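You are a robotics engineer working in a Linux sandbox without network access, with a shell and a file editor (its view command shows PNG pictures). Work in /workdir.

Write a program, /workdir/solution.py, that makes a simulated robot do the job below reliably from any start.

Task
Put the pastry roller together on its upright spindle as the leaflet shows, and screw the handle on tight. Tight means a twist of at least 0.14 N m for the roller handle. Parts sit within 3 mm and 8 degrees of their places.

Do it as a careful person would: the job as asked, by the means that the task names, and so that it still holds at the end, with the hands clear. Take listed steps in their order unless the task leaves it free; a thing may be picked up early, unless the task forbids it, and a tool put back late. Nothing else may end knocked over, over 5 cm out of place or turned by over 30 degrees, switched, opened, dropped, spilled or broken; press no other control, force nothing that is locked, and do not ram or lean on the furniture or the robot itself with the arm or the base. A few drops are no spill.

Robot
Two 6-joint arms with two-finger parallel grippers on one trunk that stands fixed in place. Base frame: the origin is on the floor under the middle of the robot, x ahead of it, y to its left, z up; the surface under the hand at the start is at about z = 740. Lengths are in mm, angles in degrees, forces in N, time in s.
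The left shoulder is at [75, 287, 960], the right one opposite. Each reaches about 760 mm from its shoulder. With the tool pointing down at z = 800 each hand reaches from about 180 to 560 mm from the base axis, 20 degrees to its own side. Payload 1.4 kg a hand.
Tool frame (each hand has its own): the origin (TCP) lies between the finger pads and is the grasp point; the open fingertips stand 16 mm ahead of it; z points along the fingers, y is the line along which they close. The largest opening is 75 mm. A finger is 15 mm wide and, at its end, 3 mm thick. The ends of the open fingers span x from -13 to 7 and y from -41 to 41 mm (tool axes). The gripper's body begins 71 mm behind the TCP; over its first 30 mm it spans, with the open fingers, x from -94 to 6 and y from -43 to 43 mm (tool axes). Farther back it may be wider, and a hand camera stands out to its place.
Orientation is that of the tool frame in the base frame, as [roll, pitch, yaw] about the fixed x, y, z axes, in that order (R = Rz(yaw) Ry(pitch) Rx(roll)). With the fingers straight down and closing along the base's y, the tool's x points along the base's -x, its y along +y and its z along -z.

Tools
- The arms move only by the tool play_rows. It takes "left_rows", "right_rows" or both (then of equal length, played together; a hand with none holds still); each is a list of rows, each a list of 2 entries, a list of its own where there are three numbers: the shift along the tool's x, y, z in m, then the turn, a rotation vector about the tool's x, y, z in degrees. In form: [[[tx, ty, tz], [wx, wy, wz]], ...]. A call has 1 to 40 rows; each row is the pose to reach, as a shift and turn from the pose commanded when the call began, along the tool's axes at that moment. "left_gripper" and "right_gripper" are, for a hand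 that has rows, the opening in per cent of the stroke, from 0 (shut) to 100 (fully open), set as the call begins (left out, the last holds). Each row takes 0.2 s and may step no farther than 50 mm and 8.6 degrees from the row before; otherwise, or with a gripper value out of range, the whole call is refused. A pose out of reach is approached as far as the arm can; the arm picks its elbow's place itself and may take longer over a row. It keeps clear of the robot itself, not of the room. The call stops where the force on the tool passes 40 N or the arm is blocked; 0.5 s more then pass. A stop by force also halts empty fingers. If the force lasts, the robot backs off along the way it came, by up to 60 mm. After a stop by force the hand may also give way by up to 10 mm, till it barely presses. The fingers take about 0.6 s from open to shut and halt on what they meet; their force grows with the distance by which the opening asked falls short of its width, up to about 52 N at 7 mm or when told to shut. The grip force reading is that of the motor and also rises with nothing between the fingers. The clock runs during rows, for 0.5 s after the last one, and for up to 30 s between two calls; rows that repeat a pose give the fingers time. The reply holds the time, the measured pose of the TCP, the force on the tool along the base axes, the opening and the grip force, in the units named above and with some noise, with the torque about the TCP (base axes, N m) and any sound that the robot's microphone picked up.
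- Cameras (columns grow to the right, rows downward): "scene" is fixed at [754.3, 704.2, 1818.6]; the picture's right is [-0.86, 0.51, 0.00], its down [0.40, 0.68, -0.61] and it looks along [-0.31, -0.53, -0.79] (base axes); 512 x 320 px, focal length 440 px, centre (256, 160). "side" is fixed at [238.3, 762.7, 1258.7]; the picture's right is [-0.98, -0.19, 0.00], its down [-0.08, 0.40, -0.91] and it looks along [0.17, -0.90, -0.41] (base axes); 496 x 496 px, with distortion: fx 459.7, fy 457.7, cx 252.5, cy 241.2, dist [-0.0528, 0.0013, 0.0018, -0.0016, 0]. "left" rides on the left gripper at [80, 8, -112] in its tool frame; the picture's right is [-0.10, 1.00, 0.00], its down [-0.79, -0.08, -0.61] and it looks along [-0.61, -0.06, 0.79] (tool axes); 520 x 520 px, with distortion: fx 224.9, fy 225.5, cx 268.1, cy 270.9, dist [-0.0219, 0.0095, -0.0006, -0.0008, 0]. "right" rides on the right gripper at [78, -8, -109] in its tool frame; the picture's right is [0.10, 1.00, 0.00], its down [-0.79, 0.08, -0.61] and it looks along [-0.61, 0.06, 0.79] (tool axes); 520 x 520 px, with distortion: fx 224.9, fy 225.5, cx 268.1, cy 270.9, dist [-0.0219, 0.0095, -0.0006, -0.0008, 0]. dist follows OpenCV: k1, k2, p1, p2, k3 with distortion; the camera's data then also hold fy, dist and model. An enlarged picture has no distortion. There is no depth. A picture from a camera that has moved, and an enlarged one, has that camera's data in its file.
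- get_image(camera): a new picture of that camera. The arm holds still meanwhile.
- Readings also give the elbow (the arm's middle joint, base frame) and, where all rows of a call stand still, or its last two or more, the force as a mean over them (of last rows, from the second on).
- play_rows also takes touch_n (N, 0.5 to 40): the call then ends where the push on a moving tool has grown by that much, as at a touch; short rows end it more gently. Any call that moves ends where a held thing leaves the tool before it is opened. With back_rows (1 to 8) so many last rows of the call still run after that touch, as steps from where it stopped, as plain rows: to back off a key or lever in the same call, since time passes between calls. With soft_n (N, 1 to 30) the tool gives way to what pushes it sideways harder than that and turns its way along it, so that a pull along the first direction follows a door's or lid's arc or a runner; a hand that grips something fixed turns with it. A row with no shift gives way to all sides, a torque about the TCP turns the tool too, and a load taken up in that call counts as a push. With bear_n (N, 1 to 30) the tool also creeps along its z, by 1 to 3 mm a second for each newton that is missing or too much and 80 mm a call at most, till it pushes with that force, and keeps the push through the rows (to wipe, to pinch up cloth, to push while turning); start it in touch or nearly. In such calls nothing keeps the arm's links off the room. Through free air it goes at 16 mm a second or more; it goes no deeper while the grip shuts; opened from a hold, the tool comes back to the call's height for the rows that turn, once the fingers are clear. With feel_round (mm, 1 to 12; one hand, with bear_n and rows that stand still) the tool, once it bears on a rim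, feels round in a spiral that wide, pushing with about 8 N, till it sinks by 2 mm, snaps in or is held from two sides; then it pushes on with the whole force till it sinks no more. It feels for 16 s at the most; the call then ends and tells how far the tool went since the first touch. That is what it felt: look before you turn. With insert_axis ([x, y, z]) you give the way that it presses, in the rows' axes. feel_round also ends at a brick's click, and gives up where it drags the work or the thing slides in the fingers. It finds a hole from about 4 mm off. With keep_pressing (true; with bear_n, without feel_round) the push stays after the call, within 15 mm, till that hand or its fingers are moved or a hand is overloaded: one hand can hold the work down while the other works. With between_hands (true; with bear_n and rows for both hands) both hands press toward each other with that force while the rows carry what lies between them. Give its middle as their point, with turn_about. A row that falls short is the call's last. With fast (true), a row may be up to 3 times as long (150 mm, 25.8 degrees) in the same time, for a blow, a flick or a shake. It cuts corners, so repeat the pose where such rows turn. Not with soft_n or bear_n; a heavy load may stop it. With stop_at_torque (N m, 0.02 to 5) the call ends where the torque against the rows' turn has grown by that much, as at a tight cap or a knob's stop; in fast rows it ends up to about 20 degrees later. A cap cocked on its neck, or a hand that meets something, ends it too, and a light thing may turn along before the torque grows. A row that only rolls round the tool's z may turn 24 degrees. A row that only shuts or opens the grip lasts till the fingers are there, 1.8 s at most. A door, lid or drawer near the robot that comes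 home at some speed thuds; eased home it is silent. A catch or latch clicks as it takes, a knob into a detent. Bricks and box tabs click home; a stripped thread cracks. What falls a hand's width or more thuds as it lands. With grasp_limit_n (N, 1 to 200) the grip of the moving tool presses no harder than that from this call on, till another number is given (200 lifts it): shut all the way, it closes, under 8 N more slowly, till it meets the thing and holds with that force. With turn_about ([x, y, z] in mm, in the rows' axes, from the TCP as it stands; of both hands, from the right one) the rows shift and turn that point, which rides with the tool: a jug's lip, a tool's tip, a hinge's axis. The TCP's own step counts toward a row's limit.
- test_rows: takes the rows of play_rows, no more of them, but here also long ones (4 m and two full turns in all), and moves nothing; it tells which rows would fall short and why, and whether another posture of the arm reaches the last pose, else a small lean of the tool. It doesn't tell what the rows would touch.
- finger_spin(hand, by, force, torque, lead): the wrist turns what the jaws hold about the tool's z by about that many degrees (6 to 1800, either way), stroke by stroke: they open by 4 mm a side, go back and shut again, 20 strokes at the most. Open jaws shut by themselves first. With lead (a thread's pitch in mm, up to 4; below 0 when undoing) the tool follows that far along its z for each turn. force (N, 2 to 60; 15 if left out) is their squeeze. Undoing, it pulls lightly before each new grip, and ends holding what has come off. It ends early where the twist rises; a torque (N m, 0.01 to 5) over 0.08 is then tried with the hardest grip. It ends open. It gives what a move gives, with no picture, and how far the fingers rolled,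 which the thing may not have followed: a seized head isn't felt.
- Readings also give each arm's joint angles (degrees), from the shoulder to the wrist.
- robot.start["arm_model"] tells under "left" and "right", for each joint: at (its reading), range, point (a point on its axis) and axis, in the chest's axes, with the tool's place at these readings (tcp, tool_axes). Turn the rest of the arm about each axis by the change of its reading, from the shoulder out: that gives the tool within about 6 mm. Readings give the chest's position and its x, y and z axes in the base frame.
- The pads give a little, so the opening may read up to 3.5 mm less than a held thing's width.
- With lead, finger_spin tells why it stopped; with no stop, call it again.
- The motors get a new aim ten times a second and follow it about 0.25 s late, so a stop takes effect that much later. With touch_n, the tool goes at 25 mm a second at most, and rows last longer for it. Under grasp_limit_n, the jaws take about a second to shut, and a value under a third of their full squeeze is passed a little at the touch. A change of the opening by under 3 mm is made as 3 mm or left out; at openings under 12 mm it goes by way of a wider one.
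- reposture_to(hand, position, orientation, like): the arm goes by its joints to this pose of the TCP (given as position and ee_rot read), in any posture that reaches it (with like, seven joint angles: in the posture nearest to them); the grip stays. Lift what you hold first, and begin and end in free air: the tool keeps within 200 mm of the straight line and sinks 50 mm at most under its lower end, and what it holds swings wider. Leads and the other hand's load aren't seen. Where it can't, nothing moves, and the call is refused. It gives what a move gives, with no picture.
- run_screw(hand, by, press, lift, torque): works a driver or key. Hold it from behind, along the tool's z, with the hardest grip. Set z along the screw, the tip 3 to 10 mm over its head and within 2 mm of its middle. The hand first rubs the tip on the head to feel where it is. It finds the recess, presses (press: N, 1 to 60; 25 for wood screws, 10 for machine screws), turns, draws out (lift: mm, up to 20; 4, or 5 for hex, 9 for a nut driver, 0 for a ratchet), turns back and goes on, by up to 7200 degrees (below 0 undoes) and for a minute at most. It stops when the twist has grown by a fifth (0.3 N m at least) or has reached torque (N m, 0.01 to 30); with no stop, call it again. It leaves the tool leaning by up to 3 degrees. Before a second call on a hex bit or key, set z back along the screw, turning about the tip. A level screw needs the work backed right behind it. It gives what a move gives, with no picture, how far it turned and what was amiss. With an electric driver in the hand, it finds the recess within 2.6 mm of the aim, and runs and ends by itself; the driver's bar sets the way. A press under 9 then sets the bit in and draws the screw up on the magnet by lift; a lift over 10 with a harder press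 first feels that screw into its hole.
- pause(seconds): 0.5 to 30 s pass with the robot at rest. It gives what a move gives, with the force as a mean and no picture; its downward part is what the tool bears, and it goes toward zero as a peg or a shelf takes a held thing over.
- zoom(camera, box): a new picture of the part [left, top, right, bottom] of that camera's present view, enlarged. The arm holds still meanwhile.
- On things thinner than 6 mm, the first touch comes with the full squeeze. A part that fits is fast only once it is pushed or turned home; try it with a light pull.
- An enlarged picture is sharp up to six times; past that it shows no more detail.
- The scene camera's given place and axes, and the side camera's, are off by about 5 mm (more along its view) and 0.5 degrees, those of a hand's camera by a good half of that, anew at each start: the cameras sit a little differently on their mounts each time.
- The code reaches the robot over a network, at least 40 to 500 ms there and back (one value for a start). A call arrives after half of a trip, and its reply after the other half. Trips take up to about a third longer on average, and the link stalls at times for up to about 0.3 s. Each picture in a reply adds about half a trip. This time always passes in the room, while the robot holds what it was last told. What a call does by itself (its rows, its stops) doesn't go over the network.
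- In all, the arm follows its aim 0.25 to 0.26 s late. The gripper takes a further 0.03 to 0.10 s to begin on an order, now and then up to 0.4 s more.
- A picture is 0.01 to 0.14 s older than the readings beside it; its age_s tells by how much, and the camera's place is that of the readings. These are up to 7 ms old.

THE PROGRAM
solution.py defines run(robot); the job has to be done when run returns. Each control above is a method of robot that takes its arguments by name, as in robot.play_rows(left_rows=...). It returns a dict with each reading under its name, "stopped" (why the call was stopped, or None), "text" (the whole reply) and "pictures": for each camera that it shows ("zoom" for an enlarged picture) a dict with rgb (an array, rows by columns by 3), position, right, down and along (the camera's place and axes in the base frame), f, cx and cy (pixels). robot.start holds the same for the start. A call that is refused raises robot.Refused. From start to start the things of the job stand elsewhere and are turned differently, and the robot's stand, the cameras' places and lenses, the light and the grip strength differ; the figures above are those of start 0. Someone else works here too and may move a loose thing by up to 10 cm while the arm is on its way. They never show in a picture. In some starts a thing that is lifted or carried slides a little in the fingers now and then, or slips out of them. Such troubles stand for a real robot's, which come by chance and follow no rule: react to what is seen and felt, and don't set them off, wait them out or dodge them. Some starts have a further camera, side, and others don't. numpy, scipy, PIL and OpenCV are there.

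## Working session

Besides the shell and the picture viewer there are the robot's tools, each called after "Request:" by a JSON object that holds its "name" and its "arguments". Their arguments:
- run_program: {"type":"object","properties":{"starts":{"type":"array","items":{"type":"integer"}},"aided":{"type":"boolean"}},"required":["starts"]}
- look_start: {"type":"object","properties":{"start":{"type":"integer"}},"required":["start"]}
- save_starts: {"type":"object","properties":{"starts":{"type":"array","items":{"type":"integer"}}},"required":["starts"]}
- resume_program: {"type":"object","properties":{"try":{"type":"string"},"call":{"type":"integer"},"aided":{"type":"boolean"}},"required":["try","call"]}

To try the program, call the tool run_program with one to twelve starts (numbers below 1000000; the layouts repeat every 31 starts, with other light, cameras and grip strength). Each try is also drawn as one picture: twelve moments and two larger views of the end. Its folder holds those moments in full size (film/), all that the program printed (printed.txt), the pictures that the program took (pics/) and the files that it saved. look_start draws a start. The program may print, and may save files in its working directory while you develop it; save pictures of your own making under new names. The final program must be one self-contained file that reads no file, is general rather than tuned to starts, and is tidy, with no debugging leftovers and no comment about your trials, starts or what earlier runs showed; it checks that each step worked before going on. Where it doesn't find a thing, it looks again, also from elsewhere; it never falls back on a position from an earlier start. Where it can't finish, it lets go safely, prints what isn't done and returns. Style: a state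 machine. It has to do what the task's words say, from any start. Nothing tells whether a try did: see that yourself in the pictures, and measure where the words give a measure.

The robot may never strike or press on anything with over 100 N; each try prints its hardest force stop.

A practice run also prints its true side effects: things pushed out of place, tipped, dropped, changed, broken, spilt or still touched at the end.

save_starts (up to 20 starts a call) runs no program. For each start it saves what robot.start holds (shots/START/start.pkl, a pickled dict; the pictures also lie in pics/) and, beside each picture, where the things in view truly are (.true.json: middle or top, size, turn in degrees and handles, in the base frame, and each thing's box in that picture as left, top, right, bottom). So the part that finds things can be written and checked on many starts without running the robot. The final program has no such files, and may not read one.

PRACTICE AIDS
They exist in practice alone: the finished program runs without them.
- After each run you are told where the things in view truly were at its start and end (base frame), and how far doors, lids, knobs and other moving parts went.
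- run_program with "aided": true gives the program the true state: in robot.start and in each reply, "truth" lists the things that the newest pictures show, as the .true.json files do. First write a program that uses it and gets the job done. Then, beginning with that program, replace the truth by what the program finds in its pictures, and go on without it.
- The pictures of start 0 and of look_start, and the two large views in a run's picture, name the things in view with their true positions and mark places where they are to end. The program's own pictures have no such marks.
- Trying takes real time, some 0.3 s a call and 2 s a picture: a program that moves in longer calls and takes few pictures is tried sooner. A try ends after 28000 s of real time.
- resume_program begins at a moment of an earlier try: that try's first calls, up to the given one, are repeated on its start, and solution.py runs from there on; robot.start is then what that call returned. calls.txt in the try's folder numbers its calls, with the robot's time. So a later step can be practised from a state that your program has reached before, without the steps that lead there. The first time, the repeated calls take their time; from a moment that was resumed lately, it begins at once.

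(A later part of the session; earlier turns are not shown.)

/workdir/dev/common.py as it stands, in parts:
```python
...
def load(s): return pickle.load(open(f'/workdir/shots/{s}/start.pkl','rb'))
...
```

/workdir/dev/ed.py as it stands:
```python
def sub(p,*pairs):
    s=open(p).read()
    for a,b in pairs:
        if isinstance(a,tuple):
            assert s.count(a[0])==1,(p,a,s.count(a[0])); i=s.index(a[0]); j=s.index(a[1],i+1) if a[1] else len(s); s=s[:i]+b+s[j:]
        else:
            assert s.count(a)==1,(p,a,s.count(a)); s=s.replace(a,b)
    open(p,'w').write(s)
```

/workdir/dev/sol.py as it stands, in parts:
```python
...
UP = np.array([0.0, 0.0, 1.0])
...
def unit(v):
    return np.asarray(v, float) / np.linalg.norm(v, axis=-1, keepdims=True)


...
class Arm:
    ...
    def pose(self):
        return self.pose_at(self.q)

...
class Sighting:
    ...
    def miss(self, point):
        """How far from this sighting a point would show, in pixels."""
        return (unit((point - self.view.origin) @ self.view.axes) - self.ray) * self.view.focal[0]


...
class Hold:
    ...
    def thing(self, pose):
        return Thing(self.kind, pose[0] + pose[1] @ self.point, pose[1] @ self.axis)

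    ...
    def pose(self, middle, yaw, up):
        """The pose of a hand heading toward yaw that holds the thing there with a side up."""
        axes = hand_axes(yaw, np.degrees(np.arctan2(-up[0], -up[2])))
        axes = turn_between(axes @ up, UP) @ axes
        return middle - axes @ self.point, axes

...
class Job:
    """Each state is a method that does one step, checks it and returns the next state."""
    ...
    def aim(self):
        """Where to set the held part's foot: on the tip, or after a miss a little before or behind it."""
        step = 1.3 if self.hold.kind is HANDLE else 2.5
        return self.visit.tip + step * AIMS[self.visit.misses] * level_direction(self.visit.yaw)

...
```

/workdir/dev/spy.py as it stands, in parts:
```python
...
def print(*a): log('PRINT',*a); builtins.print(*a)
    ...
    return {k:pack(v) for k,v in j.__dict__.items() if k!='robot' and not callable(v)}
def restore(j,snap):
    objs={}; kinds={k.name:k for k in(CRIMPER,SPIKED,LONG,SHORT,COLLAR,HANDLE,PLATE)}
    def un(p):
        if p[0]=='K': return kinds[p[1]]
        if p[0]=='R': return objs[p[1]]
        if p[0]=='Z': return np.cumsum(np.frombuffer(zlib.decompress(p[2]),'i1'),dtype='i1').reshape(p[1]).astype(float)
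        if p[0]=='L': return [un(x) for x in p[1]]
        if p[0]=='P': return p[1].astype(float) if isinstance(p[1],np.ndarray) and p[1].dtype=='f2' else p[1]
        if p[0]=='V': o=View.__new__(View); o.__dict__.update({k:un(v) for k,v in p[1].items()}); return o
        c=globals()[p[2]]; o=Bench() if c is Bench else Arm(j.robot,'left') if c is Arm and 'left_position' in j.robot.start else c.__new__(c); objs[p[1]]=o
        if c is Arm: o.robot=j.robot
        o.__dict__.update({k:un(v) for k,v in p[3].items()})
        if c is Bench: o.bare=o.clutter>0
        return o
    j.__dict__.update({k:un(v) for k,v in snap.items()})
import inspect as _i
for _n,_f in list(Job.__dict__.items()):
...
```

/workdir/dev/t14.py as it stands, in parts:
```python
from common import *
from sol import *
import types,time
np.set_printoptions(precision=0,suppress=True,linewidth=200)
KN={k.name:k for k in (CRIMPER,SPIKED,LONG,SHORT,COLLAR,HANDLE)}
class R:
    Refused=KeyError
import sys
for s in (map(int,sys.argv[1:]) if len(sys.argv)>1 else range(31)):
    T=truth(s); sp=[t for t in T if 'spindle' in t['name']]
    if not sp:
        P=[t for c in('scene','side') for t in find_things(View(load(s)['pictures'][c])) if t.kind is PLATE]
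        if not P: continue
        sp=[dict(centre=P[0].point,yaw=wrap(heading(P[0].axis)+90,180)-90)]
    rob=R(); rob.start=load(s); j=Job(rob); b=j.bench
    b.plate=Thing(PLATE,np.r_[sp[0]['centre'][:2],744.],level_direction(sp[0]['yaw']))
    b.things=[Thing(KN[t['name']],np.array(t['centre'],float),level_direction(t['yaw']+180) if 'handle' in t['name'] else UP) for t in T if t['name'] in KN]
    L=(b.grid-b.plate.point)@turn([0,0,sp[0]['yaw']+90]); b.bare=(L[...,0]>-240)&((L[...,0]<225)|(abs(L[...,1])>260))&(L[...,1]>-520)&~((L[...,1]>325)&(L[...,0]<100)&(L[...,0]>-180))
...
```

Request:
{"name": "run_program", "arguments": {"starts": [0,17,19,29,221,231,235,237], "aided": true}}

```text
start 0: the program crashed; ended at 2165 s after 1440 calls; force stops 1, the hardest at 40 N; side effects: none; picture: runs/029_start0/film.png
truly, at the start (base frame, mm): crimping wheel middle [302.0, -81.0, 746.0], turned -143.0 degrees; long spacer middle [345.0, 32.0, 749.0], turned 100.0 degrees; spiked wheel middle [570.0, -32.0, 746.0], turned -45.0 degrees; short spacer middle [312.0, -226.0, 745.0], turned -35.0 degrees; spiked wheel middle [523.0, 67.0, 746.0], turned -76.0 degrees; short spacer middle [478.0, -103.0, 745.0], turned -49.0 degrees; spiked wheel middle [303.0, 110.0, 746.0], turned -160.0 degrees; long spacer middle [565.0, -103.0, 749.0], turned 113.0 degrees; crimping wheel middle [441.0, 155.0, 746.0], turned -119.0 degrees; end collar middle [327.0, -286.0, 744.0], turned 49.0 degrees; roller handle middle [395.0, -223.0, 754.0], turned -113.0 degrees; roller spindle middle [434.0, -31.0, 853.0], turned -94.0 degrees; long card divider middle [417.0, 302.0, 766.0], turned -4.0 degrees; short card divider middle [420.0, 338.0, 766.0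], turned -4.0 degrees; divider stand middle [421.0, 356.0, 750.0], turned -94.0 degrees; short card divider middle [422.0, 374.0, 766.0], turned -4.0 degrees
truly, at the end (base frame, mm): crimping wheel middle [435.0, -31.0, 932.0], turned -128.0 degrees; long spacer middle [434.0, -31.0, 844.0], turned 80.0 degrees; spiked wheel middle [434.0, -31.0, 902.0], turned -55.0 degrees; short spacer middle [435.0, -31.0, 870.0], turned -22.0 degrees; spiked wheel middle [435.0, -31.0, 881.0], turned -79.0 degrees; short spacer middle [435.0, -31.0, 891.0], turned -133.0 degrees; spiked wheel middle [435.0, -31.0, 859.0], turned 142.0 degrees; long spacer middle [435.0, -31.0, 917.0], turned 126.0 degrees; crimping wheel middle [435.0, -31.0, 829.0], turned -147.0 degrees; end collar middle [435.0, -31.0, 943.0], turned 42.0 degrees; roller handle middle [434.0, -31.0, 987.0], turned -102.0 degrees; long card divider middle [417.0, 302.0, 766.0], turned -4.0 degrees; short card divider middle [420.0, 338.0, 766.0], turned -4.0 degrees; short card divider middle [422.0, 374.0, 766.0], turned -4.0 degrees; short card divider middle [425.0, 410.0, 766.0], turned -4.0 degrees; divider stand middle [421.0, 356.0, 750.0], turned -94.0 degrees
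Setback: the fingers did not come down round the spiked wheel.
Setback: the short spacer does not show where it was seen.
Setback: the fingers did not come down round the spiked wheel.
Setback: the fingers did not come down round the spiked wheel.
Setback: the left arm can't reach that way.
Setback: the left arm can't reach that way.
Setback: the left arm can't reach that way.
Setback: the fingers did not come down round the spiked wheel.
Setback: the fingers did not come down round the spiked wheel.
Setback: the fingers did not come down round the spiked wheel.
Setback: the left arm can't reach that way.
Setback: the fingers did not come down round the spiked wheel.
The roller is assembled and its handle is tight.
Traceback (most recent call last):
  File "solution.py", line 1985, in run
    finally: log('END',round(time.time()-t0),'s real',len(KEEP),'pics'); [pickle.dump(KEEP[i:i+60],open('keep%s.pkl'%(i//60 or ''),'wb')) for i in range(0,len(KEEP),60)]; pickle.dump(MOVES,open('moves.pkl','wb'))
                                                                          ~~~~~~~~~~~^^^^^^^^^^^^^^^^^^^^^^^^^^^^^^^^^^^^^^^^^^^^^^^^^^^^
_pickle.PicklingError: Can't pickle <class '<run_path>.Kind'>: import of module '<run_path>' failed

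start 17: the program crashed; ended at 586 s after 384 calls; force stops 0; side effects: none; picture: runs/029_start17/film.png
truly, at the start (base frame, mm): crimping wheel middle [250.0, 94.0, 746.0], turned 27.0 degrees; long spacer middle [206.0, -119.0, 749.0], turned 24.0 degrees; spiked wheel middle [249.0, -26.0, 746.0], turned -179.0 degrees; short spacer middle [511.0, -132.0, 745.0], turned 21.0 degrees; spiked wheel middle [254.0, 195.0, 746.0], turned 167.0 degrees; short spacer middle [309.0, -18.0, 745.0], turned 17.0 degrees; spiked wheel middle [404.0, 223.0, 746.0], turned 121.0 degrees; long spacer middle [460.0, -28.0, 749.0], turned -177.0 degrees; crimping wheel middle [428.0, 121.0, 746.0], turned 13.0 degrees; end collar middle [312.0, -134.0, 744.0], turned -92.0 degrees; roller handle middle [285.0, -214.0, 754.0], turned 113.0 degrees; roller spindle middle [384.0, -42.0, 853.0], turned -88.0 degrees; long card divider middle [333.0, 287.0, 766.0], turned 2.0 degrees; short card divider middle [332.0, 323.0, 766.0], turned 2.0 degrees; short card divider middle [331.0, 359.0, 766.0], turned 2.0 degrees; divider stand middle [332.0, 341.0, 750.0], turned -88.0 degrees
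truly, at the end (base frame, mm): crimping wheel middle [250.0, 94.0, 746.0], turned 27.0 degrees; long spacer middle [206.0, -119.0, 749.0], turned 24.0 degrees; spiked wheel middle [383.0, -42.0, 903.0], turned 136.0 degrees; short spacer middle [384.0, -42.0, 870.0], turned 40.0 degrees; spiked wheel middle [383.0, -42.0, 881.0], turned 123.0 degrees; short spacer middle [384.0, -42.0, 892.0], turned 24.0 degrees; spiked wheel middle [384.0, -42.0, 859.0], turned 89.0 degrees; long spacer middle [384.0, -42.0, 844.0], turned 146.0 degrees; crimping wheel middle [383.0, -42.0, 829.0], turned -6.0 degrees; end collar middle [312.0, -134.0, 744.0], turned -92.0 degrees; roller handle middle [285.0, -214.0, 754.0], turned 113.0 degrees; roller spindle middle [384.0, -42.0, 853.0], turned -88.0 degrees; long card divider middle [333.0, 287.0, 766.0], turned 2.0 degrees; leaflet middle [670.0, -125.0, 873.0], turned -86.0 degrees; short card divider middle [332.0, 323.0, 766.0], turned 2.0 degrees
state()
  File "solution.py", line 1896, in g
    r=f(s,*a,**k); a_=s.arm
  File "solution.py", line 1519, in approach
    self.measure(thing, 11)
    ~~~~~~~~~~~~^^^^^^^^^^^
  File "solution.py", line 1531, in measure
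    point, axis, strength = best_fit(view, thing.kind, thing.point, thing.axis, reach, UP)
                            ~~~~~~~~^^^^^^^^^^^^^^^^^^^^^^^^^^^^^^^^^^^^^^^^^^^^^^^^^^^^^^
  File "solution.py", line 543, in best_fit
    best = fit_part(view, kind, point, axis, reach, face)
  File "solution.py", line 1883, in g
    r=f(view,*a,**k); KEEP[-1].setdefault('fits',[]).append((name,[x.name if isinstance(x,Kind) else x for x in a if not callable(x)],r))
  File "solution.py", line 538, in fit_part
    return fit_upright(view, shape, point, axis, (reach, reach, 10, 5, 3))
  File "solution.py", line 529, in fit_upright
    x, strength = fit_shape(view, lambda x: shape(view, *placed(x)), reach,
                  ~~~~~~~~~^^^^^^^^^^^^^^^^^^^^^^^^^^^^^^^^^^^^^^^^^^^^^^^^
                            np.linalg.norm(point - view.origin))
                            ^^^^^^^^^^^^^^^^^^^^^^^^^^^^^^^^^^^^
  File "solution.py", line 513, in fit_shape
    strength = np.take_along_axis(profiles, moves + most, axis=0).mean(axis=1)
               ~~~~~~~~~~~~~~~~~~^^^^^^^^^^^^^^^^^^^^^^^^^^^^^^^^
    return arr[_make_along_axis_idx(arr_shape, indices, axis)]
           ~~~^^^^^^^^^^^^^^^^^^^^^^^^^^^^^^^^^^^^^^^^^^^^^^^^
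IndexError: index -9223372036854775799 is out of bounds for axis 0 with size 19

During handling of the above exception, another exception occurred:

Traceback (most recent call last):
  File "solution.py", line 1985, in run
    finally: log('END',round(time.time()-t0),'s real',len(KEEP),'pics'); [pickle.dump(KEEP[i:i+60],open('keep%s.pkl'%(i//60 or ''),'wb')) for i in range(0,len(KEEP),60)]; pickle.dump(MOVES,open('moves.pkl','wb'))
                                                                          ~~~~~~~~~~~^^^^^^^^^^^^^^^^^^^^^^^^^^^^^^^^^^^^^^^^^^^^^^^^^^^^
_pickle.PicklingError: Can't pickle <class '<run_path>.Kind'>: import of module '<run_path>' failed

start 19: the program crashed; ended at 1200 s after 786 calls; force stops 0; side effects: none; picture: runs/029_start19/film.png
truly, at the start (base frame, mm): crimping wheel middle [300.0, -97.0, 746.0], turned -7.0 degrees; long spacer middle [414.0, -336.0, 749.0], turned -120.0 degrees; spiked wheel middle [256.0, 121.0, 746.0], turned -140.0 degrees; short spacer middle [478.0, -322.0, 745.0], turned -20.0 degrees; spiked wheel middle [225.0, -221.0, 746.0], turned -133.0 degrees; short spacer middle [470.0, -419.0, 745.0], turned 158.0 degrees; spiked wheel middle [520.0, -50.0, 746.0], turned -92.0 degrees; long spacer middle [313.0, -221.0, 749.0], turned -79.0 degrees; crimping wheel middle [479.0, -208.0, 746.0], turned 45.0 degrees; end collar middle [400.0, 11.0, 744.0], turned -96.0 degrees; roller handle middle [282.0, 23.0, 754.0], turned -143.0 degrees; roller spindle middle [381.0, -129.0, 853.0], turned -93.0 degrees; short card divider middle [361.0, 311.0, 766.0], turned -3.0 degrees; short card divider middle [359.0, 275.0, 766.0], turned -3.0 degrees; short card divider middle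 [358.0, 239.0, 766.0], turned -3.0 degrees; long card divider middle [356.0, 203.0, 766.0], turned -3.0 degrees
truly, at the end (base frame, mm): crimping wheel middle [381.0, -130.0, 932.0], turned -15.0 degrees; long spacer middle [381.0, -130.0, 844.0], turned -84.0 degrees; spiked wheel middle [381.0, -129.0, 881.0], turned 167.0 degrees; short spacer middle [381.0, -130.0, 870.0], turned 8.0 degrees; spiked wheel middle [381.0, -130.0, 902.0], turned -72.0 degrees; spiked wheel middle [381.0, -130.0, 859.0], turned -67.0 degrees; long spacer middle [381.0, -130.0, 917.0], turned -99.0 degrees; crimping wheel middle [381.0, -130.0, 829.0], turned 60.0 degrees; end collar middle [381.0, -130.0, 943.0], turned -111.0 degrees; roller handle middle [381.0, -130.0, 987.0], turned 157.0 degrees; short card divider middle [361.0, 311.0, 766.0], turned -3.0 degrees; short card divider middle [359.0, 275.0, 766.0], turned -3.0 degrees; short card divider middle [358.0, 239.0, 766.0], turned -3.0 degrees; long card divider middle [356.0, 203.0, 766.0], turned -3.0 degrees; roller spindle middle [381.0, -130.0, 853.0], turned -93.0 degrees; divider stand middle [358.0, 257.0, 750.0], turned -93.0 degrees
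Setback: the fingers did not come down round the spiked wheel.
Setback: the fingers did not come down round the spiked wheel.
The roller is assembled and its handle is tight.
Traceback (most recent call last):
  File "solution.py", line 1985, in run
    finally: log('END',round(time.time()-t0),'s real',len(KEEP),'pics'); [pickle.dump(KEEP[i:i+60],open('keep%s.pkl'%(i//60 or ''),'wb')) for i in range(0,len(KEEP),60)]; pickle.dump(MOVES,open('moves.pkl','wb'))
                                                                          ~~~~~~~~~~~^^^^^^^^^^^^^^^^^^^^^^^^^^^^^^^^^^^^^^^^^^^^^^^^^^^^
_pickle.PicklingError: Can't pickle <class '<run_path>.Kind'>: import of module '<run_path>' failed

start 29: the program crashed; ended at 1370 s after 1027 calls; force stops 0; side effects: none; picture: runs/029_start29/film.png
truly, at the start (base frame, mm): crimping wheel middle [224.0, 65.0, 746.0], turned -57.0 degrees; long spacer middle [371.0, -205.0, 749.0], turned 168.0 degrees; spiked wheel middle [301.0, 148.0, 746.0], turned 167.0 degrees; short spacer middle [530.0, -212.0, 745.0], turned -12.0 degrees; spiked wheel middle [458.0, 238.0, 746.0], turned -24.0 degrees; short spacer middle [505.0, 89.0, 745.0], turned 171.0 degrees; spiked wheel middle [274.0, -38.0, 746.0], turned 129.0 degrees; long spacer middle [354.0, -109.0, 749.0], turned -151.0 degrees; crimping wheel middle [196.0, 203.0, 746.0], turned 69.0 degrees; end collar middle [177.0, -168.0, 744.0], turned 162.0 degrees; roller handle middle [295.0, -207.0, 754.0], turned 118.0 degrees; roller spindle middle [375.0, -2.0, 853.0], turned -90.0 degrees; long card divider middle [335.0, 329.0, 766.0], turned 0.0 degrees; short card divider middle [335.0, 365.0, 766.0], turned 0.0 degrees; short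 card divider middle [335.0, 401.0, 766.0], turned 0.0 degrees; divider stand middle [335.0, 383.0, 750.0], turned -90.0 degrees
truly, at the end (base frame, mm): crimping wheel middle [375.0, -2.0, 829.0], turned -81.0 degrees; long spacer middle [375.0, -2.0, 844.0], turned -170.0 degrees; spiked wheel middle [375.0, -2.0, 902.0], turned 150.0 degrees; short spacer middle [376.0, -2.0, 870.0], turned 20.0 degrees; spiked wheel middle [375.0, -2.0, 881.0], turned -57.0 degrees; short spacer middle [375.0, -2.0, 891.0], turned 152.0 degrees; spiked wheel middle [375.0, -2.0, 859.0], turned 143.0 degrees; long spacer middle [375.0, -2.0, 917.0], turned -138.0 degrees; crimping wheel middle [376.0, -1.0, 932.0], turned 129.0 degrees; end collar middle [177.0, -168.0, 744.0], turned 162.0 degrees; roller handle middle [446.0, -224.0, 754.0], turned 12.0 degrees; roller spindle middle [375.0, -1.0, 853.0], turned -90.0 degrees
state()
  File "solution.py", line 1896, in g
    r=f(s,*a,**k); a_=s.arm
  File "solution.py", line 1519, in approach
    self.measure(thing, 11)
    ~~~~~~~~~~~~^^^^^^^^^^^
  File "solution.py", line 1531, in measure
    point, axis, strength = best_fit(view, thing.kind, thing.point, thing.axis, reach, UP)
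                            ~~~~~~~~^^^^^^^^^^^^^^^^^^^^^^^^^^^^^^^^^^^^^^^^^^^^^^^^^^^^^^
  File "solution.py", line 543, in best_fit
    best = fit_part(view, kind, point, axis, reach, face)
  File "solution.py", line 1883, in g
    r=f(view,*a,**k); KEEP[-1].setdefault('fits',[]).append((name,[x.name if isinstance(x,Kind) else x for x in a if not callable(x)],r))
  File "solution.py", line 538, in fit_part
    return fit_upright(view, shape, point, axis, (reach, reach, 10, 5, 3))
  File "solution.py", line 529, in fit_upright
    x, strength = fit_shape(view, lambda x: shape(view, *placed(x)), reach,
                  ~~~~~~~~~^^^^^^^^^^^^^^^^^^^^^^^^^^^^^^^^^^^^^^^^^^^^^^^^
                            np.linalg.norm(point - view.origin))
                            ^^^^^^^^^^^^^^^^^^^^^^^^^^^^^^^^^^^^
  File "solution.py", line 513, in fit_shape
    strength = np.take_along_axis(profiles, moves + most, axis=0).mean(axis=1)
               ~~~~~~~~~~~~~~~~~~^^^^^^^^^^^^^^^^^^^^^^^^^^^^^^^^
    return arr[_make_along_axis_idx(arr_shape, indices, axis)]
           ~~~^^^^^^^^^^^^^^^^^^^^^^^^^^^^^^^^^^^^^^^^^^^^^^^^
IndexError: index -9223372036854775800 is out of bounds for axis 0 with size 17

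During handling of the above exception, another exception occurred:

Traceback (most recent call last):
  File "solution.py", line 1985, in run
    finally: log('END',round(time.time()-t0),'s real',len(KEEP),'pics'); [pickle.dump(KEEP[i:i+60],open('keep%s.pkl'%(i//60 or ''),'wb')) for i in range(0,len(KEEP),60)]; pickle.dump(MOVES,open('moves.pkl','wb'))
                                                                          ~~~~~~~~~~~^^^^^^^^^^^^^^^^^^^^^^^^^^^^^^^^^^^^^^^^^^^^^^^^^^^^
_pickle.PicklingError: Can't pickle <class '<run_path>.Kind'>: import of module '<run_path>' failed

start 221: the program crashed; ended at 6569 s after 2047 calls; force stops 0; side effects: none; picture: runs/029_start221/film.png
truly, at the start (base frame, mm): crimping wheel middle [446.0, 52.0, 746.0], turned 66.0 degrees; long spacer middle [560.0, -114.0, 749.0], turned -88.0 degrees; spiked wheel middle [535.0, 223.0, 746.0], turned -15.0 degrees; short spacer middle [530.0, -185.0, 745.0], turned 153.0 degrees; spiked wheel middle [628.0, 276.0, 746.0], turned -167.0 degrees; short spacer middle [623.0, 16.0, 745.0], turned -22.0 degrees; spiked wheel middle [459.0, 186.0, 746.0], turned -6.0 degrees; long spacer middle [350.0, 19.0, 749.0], turned -43.0 degrees; crimping wheel middle [577.0, 135.0, 746.0], turned -162.0 degrees; end collar middle [376.0, 95.0, 744.0], turned -42.0 degrees; roller handle middle [397.0, -167.0, 754.0], turned 33.0 degrees; long card divider middle [492.0, 353.0, 766.0], turned 1.0 degrees; short card divider middle [491.0, 389.0, 766.0], turned 1.0 degrees; short card divider middle [490.0, 425.0, 766.0], turned 1.0 degrees; divider stand middle [491.0, 407.0, 750.0], turned -89.0 degrees; short card divider middle [489.0, 461.0, 766.0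], turned 1.0 degrees
truly, at the end (base frame, mm): crimping wheel middle [541.0, 22.0, 829.0], turned 71.0 degrees; long spacer middle [560.0, -114.0, 749.0], turned -88.0 degrees; spiked wheel middle [541.0, 22.0, 881.0], turned -36.0 degrees; short spacer middle [541.0, 23.0, 870.0], turned 175.0 degrees; spiked wheel middle [628.0, 276.0, 746.0], turned -167.0 degrees; short spacer middle [623.0, 16.0, 745.0], turned -22.0 degrees; spiked wheel middle [541.0, 22.0, 859.0], turned -19.0 degrees; long spacer middle [541.0, 22.0, 844.0], turned -39.0 degrees; crimping wheel middle [577.0, 135.0, 746.0], turned -162.0 degrees; end collar middle [376.0, 95.0, 744.0], turned -42.0 degrees; roller handle middle [397.0, -167.0, 754.0], turned 33.0 degrees; long card divider middle [492.0, 353.0, 766.0], turned 1.0 degrees; short card divider middle [491.0, 389.0, 766.0], turned 1.0 degrees; short card divider middle [490.0, 425.0, 766.0], turned 1.0 degrees; divider stand middle [491.0, 407.0, 750.0], turned -89.0 degrees; short card divider middle [489.0, 461.0, 766.0], turned 1.0 degrees
Setback: no way was found to take the short spacer.
Setback: no way was found to take the short spacer.
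Setback: no way was found to take the short spacer.
Setback: no way was found to take the short spacer.
Setback: no way was found to take the short spacer.
Not done: the short spacer is not on; the spiked wheel is not on; the long spacer is not on; the crimping wheel is not on; the end collar is not on; the roller handle is not on; the handle is not tight.
Traceback (most recent call last):
  File "solution.py", line 1985, in run
    finally: log('END',round(time.time()-t0),'s real',len(KEEP),'pics'); [pickle.dump(KEEP[i:i+60],open('keep%s.pkl'%(i//60 or ''),'wb')) for i in range(0,len(KEEP),60)]; pickle.dump(MOVES,open('moves.pkl','wb'))
                                                                          ~~~~~~~~~~~^^^^^^^^^^^^^^^^^^^^^^^^^^^^^^^^^^^^^^^^^^^^^^^^^^^^
_pickle.PicklingError: Can't pickle <class '<run_path>.Kind'>: import of module '<run_path>' failed

start 231: the program crashed; ended at 2411 s after 1346 calls; force stops 0; side effects: none; picture: runs/029_start231/film.png
truly, at the start (base frame, mm): crimping wheel middle [532.0, 90.0, 746.0], turned 72.0 degrees; long spacer middle [496.0, 10.0, 749.0], turned 161.0 degrees; spiked wheel middle [387.0, -116.0, 746.0], turned -166.0 degrees; short spacer middle [639.0, -270.0, 745.0], turned -35.0 degrees; spiked wheel middle [405.0, -20.0, 746.0], turned -115.0 degrees; short spacer middle [671.0, -399.0, 745.0], turned 65.0 degrees; spiked wheel middle [578.0, -23.0, 746.0], turned -28.0 degrees; long spacer middle [515.0, -244.0, 749.0], turned 172.0 degrees; crimping wheel middle [388.0, -308.0, 746.0], turned 29.0 degrees; end collar middle [693.0, -1.0, 744.0], turned -85.0 degrees; roller handle middle [540.0, -362.0, 754.0], turned 5.0 degrees; short card divider middle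 [506.0, 313.0, 766.0], turned -2.0 degrees; short card divider middle [505.0, 277.0, 766.0], turned -2.0 degrees; roller spindle middle [527.0, -127.0, 853.0], turned -92.0 degrees; short card divider middle [503.0, 241.0, 766.0], turned -2.0 degrees; divider stand middle [504.0, 259.0, 750.0], turned -92.0 degrees
truly, at the end (base frame, mm): crimping wheel middle [528.0, -127.0, 932.0], turned 51.0 degrees; long spacer middle [528.0, -127.0, 917.0], turned 143.0 degrees; spiked wheel middle [528.0, -127.0, 859.0], turned -176.0 degrees; short spacer middle [527.0, -127.0, 870.0], turned -18.0 degrees; spiked wheel middle [528.0, -127.0, 881.0], turned -137.0 degrees; short spacer middle [528.0, -127.0, 891.0], turned 92.0 degrees; spiked wheel middle [528.0, -127.0, 902.0], turned -37.0 degrees; long spacer middle [528.0, -127.0, 844.0], turned 178.0 degrees; crimping wheel middle [528.0, -127.0, 829.0], turned 48.0 degrees; end collar middle [528.0, -127.0, 943.0], turned -125.0 degrees; roller handle middle [527.0, -127.0, 987.0], turned -157.0 degrees; short card divider middle [506.0, 313.0, 766.0], turned -2.0 degrees; short card divider middle [505.0, 277.0, 766.0], turned -2.0 degrees; short card divider middle [503.0, 241.0, 766.0], turned -2.0 degrees; long card divider middle [501.0, 205.0, 766.0], turned -2.0 degrees; divider stand middle [504.0, 259.0, 750.0], turned -92.0 degrees
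truly, parts that move: mooncake tin lid turns from 0 (shut) to 112 (open) degrees: 112 at the start, 112 to 112 on the way, 112 at the end
Setback: the fingers did not come down round the spiked wheel.
Setback: no way was found to take the end collar.
Setback: no way was found to take the end collar.
Setback: no way was found to take the end collar.
Setback: the left arm can't reach that way.
Setback: no way was found to take the end collar.
Setback: no way was found to take the end collar.
Setback: no way was found to take the end collar.
Setback: no way was found to take the end collar.
Setback: no way was found to take the end collar.
Setback: no way was found to take the end collar.
Setback: the end collar did not come over the spindle's tip.
The roller is assembled and its handle is tight.
Traceback (most recent call last):
  File "solution.py", line 1985, in run
    finally: log('END',round(time.time()-t0),'s real',len(KEEP),'pics'); [pickle.dump(KEEP[i:i+60],open('keep%s.pkl'%(i//60 or ''),'wb')) for i in range(0,len(KEEP),60)]; pickle.dump(MOVES,open('moves.pkl','wb'))
                                                                          ~~~~~~~~~~~^^^^^^^^^^^^^^^^^^^^^^^^^^^^^^^^^^^^^^^^^^^^^^^^^^^^
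_pickle.PicklingError: Can't pickle <class '<run_path>.Kind'>: import of module '<run_path>' failed

start 235: the program crashed; ended at 672 s after 501 calls; force stops 0; side effects: none; picture: runs/029_start235/film.png
truly, at the start (base frame, mm): crimping wheel middle [371.0, 180.0, 746.0], turned -158.0 degrees; long spacer middle [461.0, -201.0, 749.0], turned 123.0 degrees; spiked wheel middle [598.0, -115.0, 746.0], turned 11.0 degrees; short spacer middle [454.0, -63.0, 745.0], turned 42.0 degrees; spiked wheel middle [714.0, 202.0, 746.0], turned 113.0 degrees; short spacer middle [624.0, -227.0, 745.0], turned 141.0 degrees; spiked wheel middle [418.0, 288.0, 746.0], turned 94.0 degrees; long spacer middle [470.0, -280.0, 749.0], turned 145.0 degrees; crimping wheel middle [525.0, 253.0, 746.0], turned -23.0 degrees; end collar middle [461.0, 140.0, 744.0], turned 86.0 degrees; roller handle middle [509.0, 158.0, 754.0], turned -89.0 degrees; long card divider middle [510.0, 366.0, 766.0], turned -4.0 degrees; short card divider middle [512.0, 402.0, 766.0], turned -4.0 degrees; short card divider middle [515.0, 438.0, 766.0], turned -4.0 degrees; divider stand middle [514.0, 420.0, 750.0], turned -94.0 degrees; short card divider middle [518.0, 474.0, 766.0], turned -4.0 degrees
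truly, at the end (base frame, mm): crimping wheel middle [371.0, 180.0, 746.0], turned -158.0 degrees; long spacer middle [461.0, -201.0, 749.0], turned 123.0 degrees; spiked wheel middle [527.0, 33.0, 881.0], turned 27.0 degrees; short spacer middle [527.0, 33.0, 870.0], turned 56.0 degrees; spiked wheel middle [714.0, 202.0, 746.0], turned 113.0 degrees; short spacer middle [527.0, 34.0, 892.0], turned 153.0 degrees; spiked wheel middle [527.0, 33.0, 859.0], turned -1.0 degrees; long spacer middle [527.0, 33.0, 844.0], turned -150.0 degrees; crimping wheel middle [527.0, 33.0, 829.0], turned -30.0 degrees; end collar middle [461.0, 140.0, 744.0], turned 86.0 degrees; roller handle middle [509.0, 158.0, 754.0], turned -89.0 degrees; roller spindle middle [527.0, 33.0, 853.0], turned -94.0 degrees; leaflet middle [862.0, -18.0, 873.0], turned -95.0 degrees; long card divider middle [510.0, 366.0, 766.0], turned -4.0 degrees; short card divider middle [512.0, 402.0, 766.0], turned -4.0 degrees; divider stand middle [514.0, 420.0, 750.0], turned -94.0 degrees
Setback: the fingers did not come down round the long spacer.
Setback: the fingers stand 44.5 mm apart and hold no spiked wheel.
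Setback: the left arm would fall short of a pose.
Setback: the left arm would fall short of a pose.
Setback: the left arm would fall short of a pose.
Setback: the left arm would fall short of a pose.
Setback: the left arm would fall short of a pose.
Setback: the left arm would fall short of a pose.
Setback: the left arm would fall short of a pose.
Setback: the left arm would fall short of a pose.
Setback: the left arm would fall short of a pose.
Setback: the left arm would fall short of a pose.
Setback: the left arm would fall short of a pose.
Setback: the left arm would fall short of a pose.
Setback: the left arm would fall short of a pose.
Setback: the left arm would fall short of a pose.
Setback: the left arm would fall short of a pose.
Setback: the left arm would fall short of a pose.
Setback: the left arm would fall short of a pose.
Setback: the left arm would fall short of a pose.
Setback: the left arm would fall short of a pose.
Setback: the left arm would fall short of a pose.
Setback: the left arm would fall short of a pose.
Setback: the left arm would fall short of a pose.
Setback: the left arm would fall short of a pose.
While drawing clear: the left arm would fall short of a pose.
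Not done: the spiked wheel is not on; the long spacer is not on; the crimping wheel is not on; the end collar is not on; the roller handle is not on; the handle is not tight.
Traceback (most recent call last):
  File "solution.py", line 1985, in run
    finally: log('END',round(time.time()-t0),'s real',len(KEEP),'pics'); [pickle.dump(KEEP[i:i+60],open('keep%s.pkl'%(i//60 or ''),'wb')) for i in range(0,len(KEEP),60)]; pickle.dump(MOVES,open('moves.pkl','wb'))
                                                                          ~~~~~~~~~~~^^^^^^^^^^^^^^^^^^^^^^^^^^^^^^^^^^^^^^^^^^^^^^^^^^^^
_pickle.PicklingError: Can't pickle <class '<run_path>.Kind'>: import of module '<run_path>' failed

start 237: the program crashed; ended at 1251 s after 880 calls; force stops 0; side effects: none; picture: runs/029_start237/film.png
truly, at the start (base frame, mm): crimping wheel middle [371.0, 168.0, 746.0], turned 18.0 degrees; long spacer middle [454.0, -238.0, 749.0], turned 76.0 degrees; spiked wheel middle [502.0, -74.0, 746.0], turned 124.0 degrees; short spacer middle [662.0, -70.0, 745.0], turned 47.0 degrees; spiked wheel middle [566.0, 197.0, 746.0], turned 12.0 degrees; short spacer middle [567.0, -188.0, 745.0], turned 34.0 degrees; spiked wheel middle [434.0, 263.0, 746.0], turned 29.0 degrees; long spacer middle [502.0, -192.0, 749.0], turned 119.0 degrees; crimping wheel middle [385.0, -17.0, 746.0], turned 56.0 degrees; end collar middle [635.0, 140.0, 744.0], turned 28.0 degrees; roller handle middle [733.0, 162.0, 754.0], turned -163.0 degrees; roller spindle middle [553.0, 48.0, 853.0], turned -89.0 degrees; long card divider middle [509.0, 378.0, 766.0], turned 1.0 degrees; short card divider middle [509.0, 414.0, 766.0], turned 1.0 degrees; divider stand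 middle [508.0, 432.0, 750.0], turned -89.0 degrees; short card divider middle [508.0, 450.0, 766.0], turned 1.0 degrees
truly, at the end (base frame, mm): crimping wheel middle [553.0, 48.0, 932.0], turned -2.0 degrees; long spacer middle [554.0, 48.0, 844.0], turned 109.0 degrees; spiked wheel middle [554.0, 48.0, 902.0], turned 132.0 degrees; short spacer middle [554.0, 48.0, 891.0], turned 63.0 degrees; spiked wheel middle [554.0, 48.0, 881.0], turned -5.0 degrees; short spacer middle [554.0, 48.0, 870.0], turned 85.0 degrees; spiked wheel middle [554.0, 48.0, 859.0], turned 5.0 degrees; long spacer middle [554.0, 48.0, 917.0], turned 142.0 degrees; crimping wheel middle [554.0, 48.0, 829.0], turned 72.0 degrees; end collar middle [553.0, 48.0, 943.0], turned 15.0 degrees; roller handle middle [733.0, 162.0, 754.0], turned -163.0 degrees; leaflet middle [895.0, 58.0, 873.0], turned -90.0 degrees; roller spindle middle [553.0, 48.0, 853.0], turned -89.0 degrees; long card divider middle [509.0, 378.0, 766.0], turned 1.0 degrees; short card divider middle [509.0, 414.0, 766.0], turned 1.0 degrees; divider stand middle [508.0, 432.0, 750.0], turned -89.0 degrees
iked wheel.
Setback: the fingers did not come down round the spiked wheel.
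Setback: the fingers did not come down round the short spacer.
Traceback (most recent call last):
  File "solution.py", line 1983, in run
    j.run()
    ~~~~~^^
  File "solution.py", line 1364, in run
    state = state()
  File "solution.py", line 1896, in g
    r=f(s,*a,**k); a_=s.arm
  File "solution.py", line 1546, in take
    self.measure(thing, 6)
    ~~~~~~~~~~~~^^^^^^^^^^
  File "solution.py", line 1531, in measure
    point, axis, strength = best_fit(view, thing.kind, thing.point, thing.axis, reach, UP)
                            ~~~~~~~~^^^^^^^^^^^^^^^^^^^^^^^^^^^^^^^^^^^^^^^^^^^^^^^^^^^^^^
  File "solution.py", line 543, in best_fit
    best = fit_part(view, kind, point, axis, reach, face)
  File "solution.py", line 1883, in g
    r=f(view,*a,**k); KEEP[-1].setdefault('fits',[]).append((name,[x.name if isinstance(x,Kind) else x for x in a if not callable(x)],r))
  File "solution.py", line 538, in fit_part
    return fit_upright(view, shape, point, axis, (reach, reach, 10, 5, 3))
  File "solution.py", line 529, in fit_upright
    x, strength = fit_shape(view, lambda x: shape(view, *placed(x)), reach,
                  ~~~~~~~~~^^^^^^^^^^^^^^^^^^^^^^^^^^^^^^^^^^^^^^^^^^^^^^^^
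  File "solution.py", line 496, in fit_shape
    slopes = np.array([view.pixels(shape(x + one)) - pixels for one in np.eye(len(x))])
                       ~~~~~~~~~~~~~~~~~~~~~~~~~~~~^~~~~~~~
ValueError: operands could not be broadcast together with shapes (62,5,2) (70,5,2) 

During handling of the above exception, another exception occurred:

Traceback (most recent call last):
  File "solution.py", line 1985, in run
    finally: log('END',round(time.time()-t0),'s real',len(KEEP),'pics'); [pickle.dump(KEEP[i:i+60],open('keep%s.pkl'%(i//60 or ''),'wb')) for i in range(0,len(KEEP),60)]; pickle.dump(MOVES,open('moves.pkl','wb'))
                                                                          ~~~~~~~~~~~^^^^^^^^^^^^^^^^^^^^^^^^^^^^^^^^^^^^^^^^^^^^^^^^^^^^
_pickle.PicklingError: Can't pickle <class '<run_path>.Kind'>: import of module '<run_path>' failed
```

```bash
cd /workdir/runs; ls -la 029_start0 | head -20; ls 029_start0/pics | wc -l; grep -h END 029_*/log.txt; grep -n -B32 -m1 "did not come down" 029_start0/log.txt | cut -c1-150
```

```text
total 11724
drwxr-xr-x  4 agent agent    4096 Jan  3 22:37 .
drwxr-xr-x 52 agent agent    4096 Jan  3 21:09 ..
-rw-r--r--  1 agent agent   32128 Jan  1  1970 calls.txt
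-rw-r--r--  1 agent agent   12378 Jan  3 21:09 clutter.png
drwxr-xr-x  2 agent agent    4096 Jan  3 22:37 film
-rw-r--r--  1 agent agent 1512729 Jan  1  1970 film.png
-rw-r--r--  1 agent agent 5053443 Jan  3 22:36 keep.pkl
-rw-r--r--  1 agent agent   24317 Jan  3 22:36 log.txt
drwxr-xr-x  2 agent agent   20480 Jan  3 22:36 pics
-rw-r--r--  1 agent agent    1468 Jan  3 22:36 printed.txt
-rw-r--r--  1 agent agent 5220170 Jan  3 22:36 snap.pkl
-rw-r--r--  1 agent agent   93465 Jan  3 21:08 solution.py
494
END 5261 s real 243 pics
END 981 s real 75 pics
END 3915 s real 117 pics
END 8026 s real 369 pics
END 6159 s real 257 pics
END 1064 s real 89 pics
END 2050 s real 162 pics
END 2124 s real 251 pics
39-align call 105 t 161
40-    settle 2 [-1.6  0.5 -2.7]
41-    fit_part #23 moved [0.4 0.2 0.2] axis [ 0.7 -0.7 57.3] s 0.7
42-    fit_tip #23 moved [ 3.8 -3.7 -1.4] axis [ 0.  -0.7 57.3] s 0.73
43-    ERR long s right [0.3 0.3 0.7] miss [-4.9  5.3 15.7] tilt [ 0.7 -0.7]
44-    settle 2 [ 1.5  0.8 -1.1]
45-    fit_part #24 moved [-0.5  0.1 -0.3] axis [ 0.8  0.5 57.3] s 0.7
46-    fit_tip #24 moved [ 2.7 -3.7 -1.1] axis [ 0.  -0.7 57.3] s 0.75
47-    ERR long s right [ 1.1 -0.5 -0.3] miss [ 2.3 -0.3 14.7] tilt [0.8 0.5]
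48-    nudge 2 0.8
49-enter call 113 t 175
50-    nudge 4 0.5
51-thread call 121 t 184
52-inspect call 126 t 196
53-    fit_part #25 moved [-0.7  1.2 -0.3] axis [ 0.4 -0.9 57.3] s 0.7
54-choose call 127 t 196 spiked wheel
55-   right [304.9 125.3 746. ] yaw 60 lean 25 roll 0 gap 75.0 syaw 36
56-approach call 127 t 196
57-    fit_part #27 moved [ 0.9 -0.2  0.4] axis [-2.7 -0.1 57.2] s 0.65
58-take call 132 t 205
59-    settle 2 [-0.5 -0.9  1. ]
60-    nudge 0 0.9
61-    fit_part #28 moved [ 0.9 -1.1  0.3] axis [-1.9 -0.8 57.3] s 0.63
62-    settle 2 [-0.1  0.2 -0.4]
63-    nudge 0 0.2
64-    fit_part #29 moved [-0.1 -0.2 -0.2] axis [-2.  -0.8 57.3] s 0.64
65-    settle 2 [ 0.7  1.  -0.8]
66-    nudge 2 0.6
67-    fit_part #30 moved [0.3 0.3 0. ] axis [-2.2 -0.7 57.3] s 0.64
68-    settle 2 [-1.  -0.4  1.2]
69-    nudge 0 1.1
70-    fit_part #31 moved [-0.2 -0.  -0.2] axis [-2.1 -0.8 57.3] s 0.63
71:PRINT Setback: the fingers did not come down round the spiked wheel.
```

```bash
cd /workdir/dev; python3 - <<'E'
from ed import sub
sub('spy.py',("[x.name if isinstance(x,Kind) else x for x in a if not callable(x)]","[x.name if isinstance(x,Kind) else [y.name for y in x] if isinstance(x,list) else x for x in a if not callable(x)]"))
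s=open('spy.py').read()
i=s.index('def restore('); j=s.index('import inspect')
open('snaps.py','w').write('''from common import *
from sol import *
import zlib
np.set_printoptions(precision=1,suppress=True,linewidth=220)
'''+s[i:j]+'''
class R:
    Refused=KeyError; start=load(0)
def snaps(run,want=None):
    f=open(f'/workdir/runs/{run}/snap.pkl','rb')
    while True:
        try: n,name,snap=pickle.load(f)
        except EOFError: return
        if want and not want(n,name): continue
        j=Job(R()); restore(j,snap); yield n,name,j
def lean_of(a): return np.degrees(np.arctan2(-a[2,0],-a[2,2]))
''')
E
cat > t43.py <<'E'
from snaps import *
import sys
for run in sys.argv[1:]:
  for n,name,j in snaps(run,lambda n,s:s=='recover'):
    g=j.grasp
    if g and not j.hold:
        a=j.arm; miss=a.pose[0]-g.pose()[0]; F=np.array([unit(np.cross(g.axes[:,1],UP)),g.axes[:,1],UP]).T
        print(run,n,g.thing.kind.name,a.name,g.thing.point,'lean',round(lean_of(g.axes)),round(lean_of(a.pose[1]),1),'miss',miss@F,'aim-read',(a.aim[0]-a.read[0])@F,'q',a.q)
E
python3 t43.py 029_start{0,19,231,235,237}; sed -n 132,142p ../runs/029_start0/calls.txt
```

```text
029_start0 154 spiked wheel right [302.5 115.6 746. ] lean 25 25.0 miss [-0.3 -0.1  4.5] aim-read [ -6.8   0.4 -21.7] q [60.2 46.3 92.1 15.9 90.3 -1.8]
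029_start0 259 short spacer right [ 310.4 -226.9  745. ] lean 25 24.4 miss [-1.1  0.3  0.9] aim-read [-2.1  2.7 -7.9] q [ 13.2  14.4 150.6  -6.5  77.8 -31.6]
029_start0 370 spiked wheel right [572.8 -28.8 746. ] lean 25 25.8 miss [ 1.3 -0.6  4.2] aim-read [ -5.3  -0.3 -22.1] q [28.4 69.5 47.7 36.2 91.  -1.2]
029_start0 449 spiked wheel left [529.5  63.2 746. ] lean 30 29.0 miss [-11.1  -0.3   3.8] aim-read [ -5.5   0.9 -20.6] q [27.4 50.6 87.  13.5 91.1 -1.4]
029_start0 641 spiked wheel left [422.2 142.6 746. ] lean 25 24.9 miss [-0.4  0.4  4.6] aim-read [ -4.1   2.1 -16.6] q [ 26.7  34.1 116.7   7.9 104.5  28.5]
029_start0 716 spiked wheel right [414.6 145.8 746. ] lean 25 26.0 miss [8.9 0.4 6.2] aim-read [ -6.9  -0.2 -23.1] q [52.1 68.  48.7 36.6 91.  -1.1]
029_start0 803 spiked wheel left [416.8 137.7 746. ] lean 25 25.1 miss [ 0.7 -1.7  4.1] aim-read [ -2.9  -3.9 -16.6] q [ 20.8  37.2 109.7  22.2  68.8 -63.1]
029_start0 985 spiked wheel right [571.5 -27.3 746. ] lean 25 25.7 miss [ 1.4 -0.3  5.1] aim-read [ -5.8   1.8 -21.6] q [ 27.   72.6  40.9  43.1  78.5 -30. ]
029_start19 216 spiked wheel right [257.8 123.6 746. ] lean 10 9.9 miss [-1.1 -0.9  4.5] aim-read [ -6.7   0.4 -23.1] q [66.3 54.9 73.8 39.3 91.3  2.8]
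029_start19 361 spiked wheel right [ 221.1 -221.2  746. ] lean -20 -20.3 miss [-4.1 -2.4  2. ] aim-read [-5.6  0.5 -8.8] q [ 15.1  31.  131.7  34.2  84.4  21.4]
029_start231 252 spiked wheel right [411.1 -10.2 746. ] lean 30 30.0 miss [-0.9 -0.3  4.6] aim-read [ -5.5  -1.  -19. ] q [ 37.6  39.3 109.1   2.4  85.8  -3.2]
029_start231 669 end collar left [699.8  -3.4 744.5] lean 53 53.0 miss [-3.6 -4.3  2.1] aim-read [  0.7   3.2 -12.2] q [25.4 87.2 25.4 14.7 88.6 -3.8]
029_start235 132 long spacer right [ 464.5 -199.7  749. ] lean 45 44.9 miss [-6.5 -0.4  1.8] aim-read [0. 0. 0.] q [ 13.3  32.6 135.6 -31.5  89.4   0.4]
029_start235 478 spiked wheel left [715.4 198.6 746. ] lean 48 41.2 miss [ 5.6  0.8 68.6] aim-read [ -3.9 -15.2 -29.5] q [ 8.9 81.9 13.8 41.8 90.8  2.5]
029_start237 309 spiked wheel left [360.   55.7 746. ] lean 40 40.3 miss [-4.6 -2.1  2.8] aim-read [ -3.   -1.8 -11.7] q [ 32.5  27.8 136.8 -19.7  67.5 -29. ]
029_start237 379 spiked wheel left [362.1  57.1 746. ] lean 40 40.0 miss [-7.   1.5  2.5] aim-read [ -3.3  -0.7 -12.4] q [ 39.3  26.3 142.  -29.5  90.6   1. ]
029_start237 523 short spacer right [ 573.1 -186.8  745. ] lean 45 46.2 miss [6.9 0.  1.5] aim-read [ -5.1   0.5 -13.5] q [ 12.8  42.6 113.2 -27.9  89.6   2.1]
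132 205.6 s zoom
133 206.0 s test_rows
134 209.3 s play_rows
135 209.6 s test_rows
136 213.1 s play_rows
137 213.2 s zoom
138 213.8 s test_rows
139 217.7 s play_rows
140 217.8 s test_rows
141 221.3 s play_rows
142 221.6 s zoom
```

```bash
cd /workdir/runs; awk '/^approach call 4[0-2]/,/^recover call 449/' 029_start0/log.txt | cut -c1-120; echo ...; grep -B18 "^recover call 716" 029_start0/log.txt | cut -c1-120;  echo ...; grep -B18 "^recover call 132" 029_start235/log.txt | cut -c1-160; echo ...; grep -B16 "^recover call 379" 029_start237/log.txt | cut -c1-120; echo ...; grep -B16 "^recover call 523" 029_start237/log.txt | cut -c1-120
```

```text
approach call 406 t 599
    fit_part #89 moved [11.4  0.2 -8.2] axis [-1.5  0.9 57.3] s 0.64
take call 411 t 607
    settle 2 [ 2.3 -1.6  4.4]
    nudge 6 1.0
    fit_part #90 moved [-4.4  2.3  2.2] axis [ 0.2  0.7 57.3] s 0.63
    settle 2 [ 1.7 -0.9  2.5]
    nudge 4 0.4
    fit_part #91 moved [ 5.1  0.1 -2. ] axis [-1.   0.7 57.3] s 0.6
    settle 2 [0.7 0.8 0.6]
    nudge 0 1.1
    fit_part #92 moved [-5.7  0.   2.2] axis [ 0.2  0.5 57.3] s 0.61
    settle 2 [-1.6  0.1 -2.3]
    nudge 8 2.4
    fit_part #93 moved [ 5.8  0.2 -2.5] axis [-1.   0.8 57.3] s 0.6
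PRINT Setback: the fingers did not come down round the spiked wheel.
recover call 449 t 652
...
choose call 677 t 975 spiked wheel
   right [415.5 142.9 746. ] yaw 51 lean 25 roll 0 gap 75.0 syaw 36
approach call 677 t 975
    fit_part #139 moved [-3.  -0.7  4.1] axis [-2.4 -0.8 57.2] s 0.62
take call 682 t 987
    settle 2 [-0.8  3.3  3.7]
    nudge 4 0.9
    fit_part #140 moved [ 0.2 -2.  -0.3] axis [-1.1  1.  57.3] s 0.63
    settle 2 [ 1.9 -1.2  1.2]
    nudge 2 0.7
    fit_part #141 moved [-0.4  0.3  0.4] axis [-2.  -0.9 57.3] s 0.62
    settle 2 [-1.8 -1.2 -3.4]
    nudge 4 0.7
    fit_part #142 moved [ 0.5 -0.2 -0.2] axis [-1.9 -0.9 57.3] s 0.62
    settle 2 [-1.4 -2.2 -7.7]
    nudge 4 0.3
    fit_part #143 moved [-4.6  0.2  2.8] axis [-0.2 -1.  57.3] s 0.64
PRINT Setback: the fingers did not come down round the spiked wheel.
recover call 716 t 1029
...
    fit_part #22 moved [-2.2  0.  -0.8] axis [ 0.   0.3 57.3] s 0.74
take call 94 t 134
    settle 2 [-0.5 -0.6 -0.2]
    nudge 0 0.7
    fit_part #23 moved [ 0.7 -1.5 -0.9] axis [ 0.1  0.1 57.3] s 0.8
    settle 2 [-3.1 -0.9 -1.1]
    nudge 2 0.9
    STOP 105 stopped in row 14 (right hand): the force on the tool changed by as much as was asked; the commanded pose now lies on the row's line, as far along 
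    fit_part #24 moved [-0.2  0.2  0.2] axis [ 0.2  0.3 57.3] s 0.8
    settle 2 [-2.7 -1.5 -3. ]
    nudge 8 3.7
    STOP 118 stopped in row 12 (right hand): the force on the tool changed by as much as was asked; the commanded pose now lies on the row's line, as far along 
    fit_part #25 moved [-0.   0.2 -0.1] axis [ 0.   0.1 57.3] s 0.8
    settle 2 [-2.4 -1.3 -1.7]
    nudge 8 2.3
    STOP 131 stopped in row 13 (right hand): the force on the tool changed by as much as was asked; the commanded pose now lies on the row's line, as far along 
    fit_part #26 moved [ 0.3 -0.1  0.1] axis [ 0.1  0.3 57.3] s 0.8
PRINT Setback: the fingers did not come down round the long spacer.
recover call 132 t 178
...
approach call 350 t 501
    fit_part #78 moved [-3.7 -0.1  3. ] axis [-0.   0.5 57.3] s 0.6
take call 355 t 509
    settle 2 [2.1 0.6 1.1]
    nudge 4 1.0
    fit_part #79 moved [ 3.8  1.  -1.8] axis [ 0.2  0.6 57.3] s 0.62
    settle 2 [-0.8  0.1  1.8]
    nudge 0 0.8
    fit_part #80 moved [ 3.3  0.  -1.3] axis [-1.5  0.5 57.3] s 0.59
    settle 2 [ 0.1 -0.1 -1. ]
    nudge 0 0.1
    fit_part #81 moved [-3.2 -0.   0.8] axis [-0.1  0.6 57.3] s 0.6
    settle 2 [-0.2  0.3 -0.5]
    nudge 0 0.4
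    fit_part #82 moved [ 3.8 -0.2 -0.8] axis [-2.4  0.6 57.2] s 0.58
PRINT Setback: the fingers did not come down round the spiked wheel.
recover call 379 t 545
...
approach call 466 t 674
    fit_part #102 moved [-8.3  0.3  3.6] axis [ 0.4  0.4 57.3] s 0.73
take call 471 t 682
    settle 2 [2.8 1.6 2.5]
    nudge 8 1.5
    fit_part #103 moved [ 0.4 -2.5 -1.5] axis [ 1.8  0.6 57.3] s 0.62
    settle 2 [3.7 0.1 3. ]
    nudge 8 1.4
    fit_part #104 moved [-0.5 -0.4 -0.5] axis [ 0.5 -0.2 57.3] s 0.69
    settle 2 [3.7 0.2 2. ]
    nudge 8 4.4
    fit_part #105 moved [-0.3 -0.   0.5] axis [ 0.5 -0.2 57.3] s 0.7
    settle 2 [4.5 1.4 3.9]
    nudge 8 3.2
    fit_part #106 moved [-0.4 -0.1  0.1] axis [ 0.5 -0.3 57.3] s 0.71
PRINT Setback: the fingers did not come down round the short spacer.
recover call 523 t 736
```

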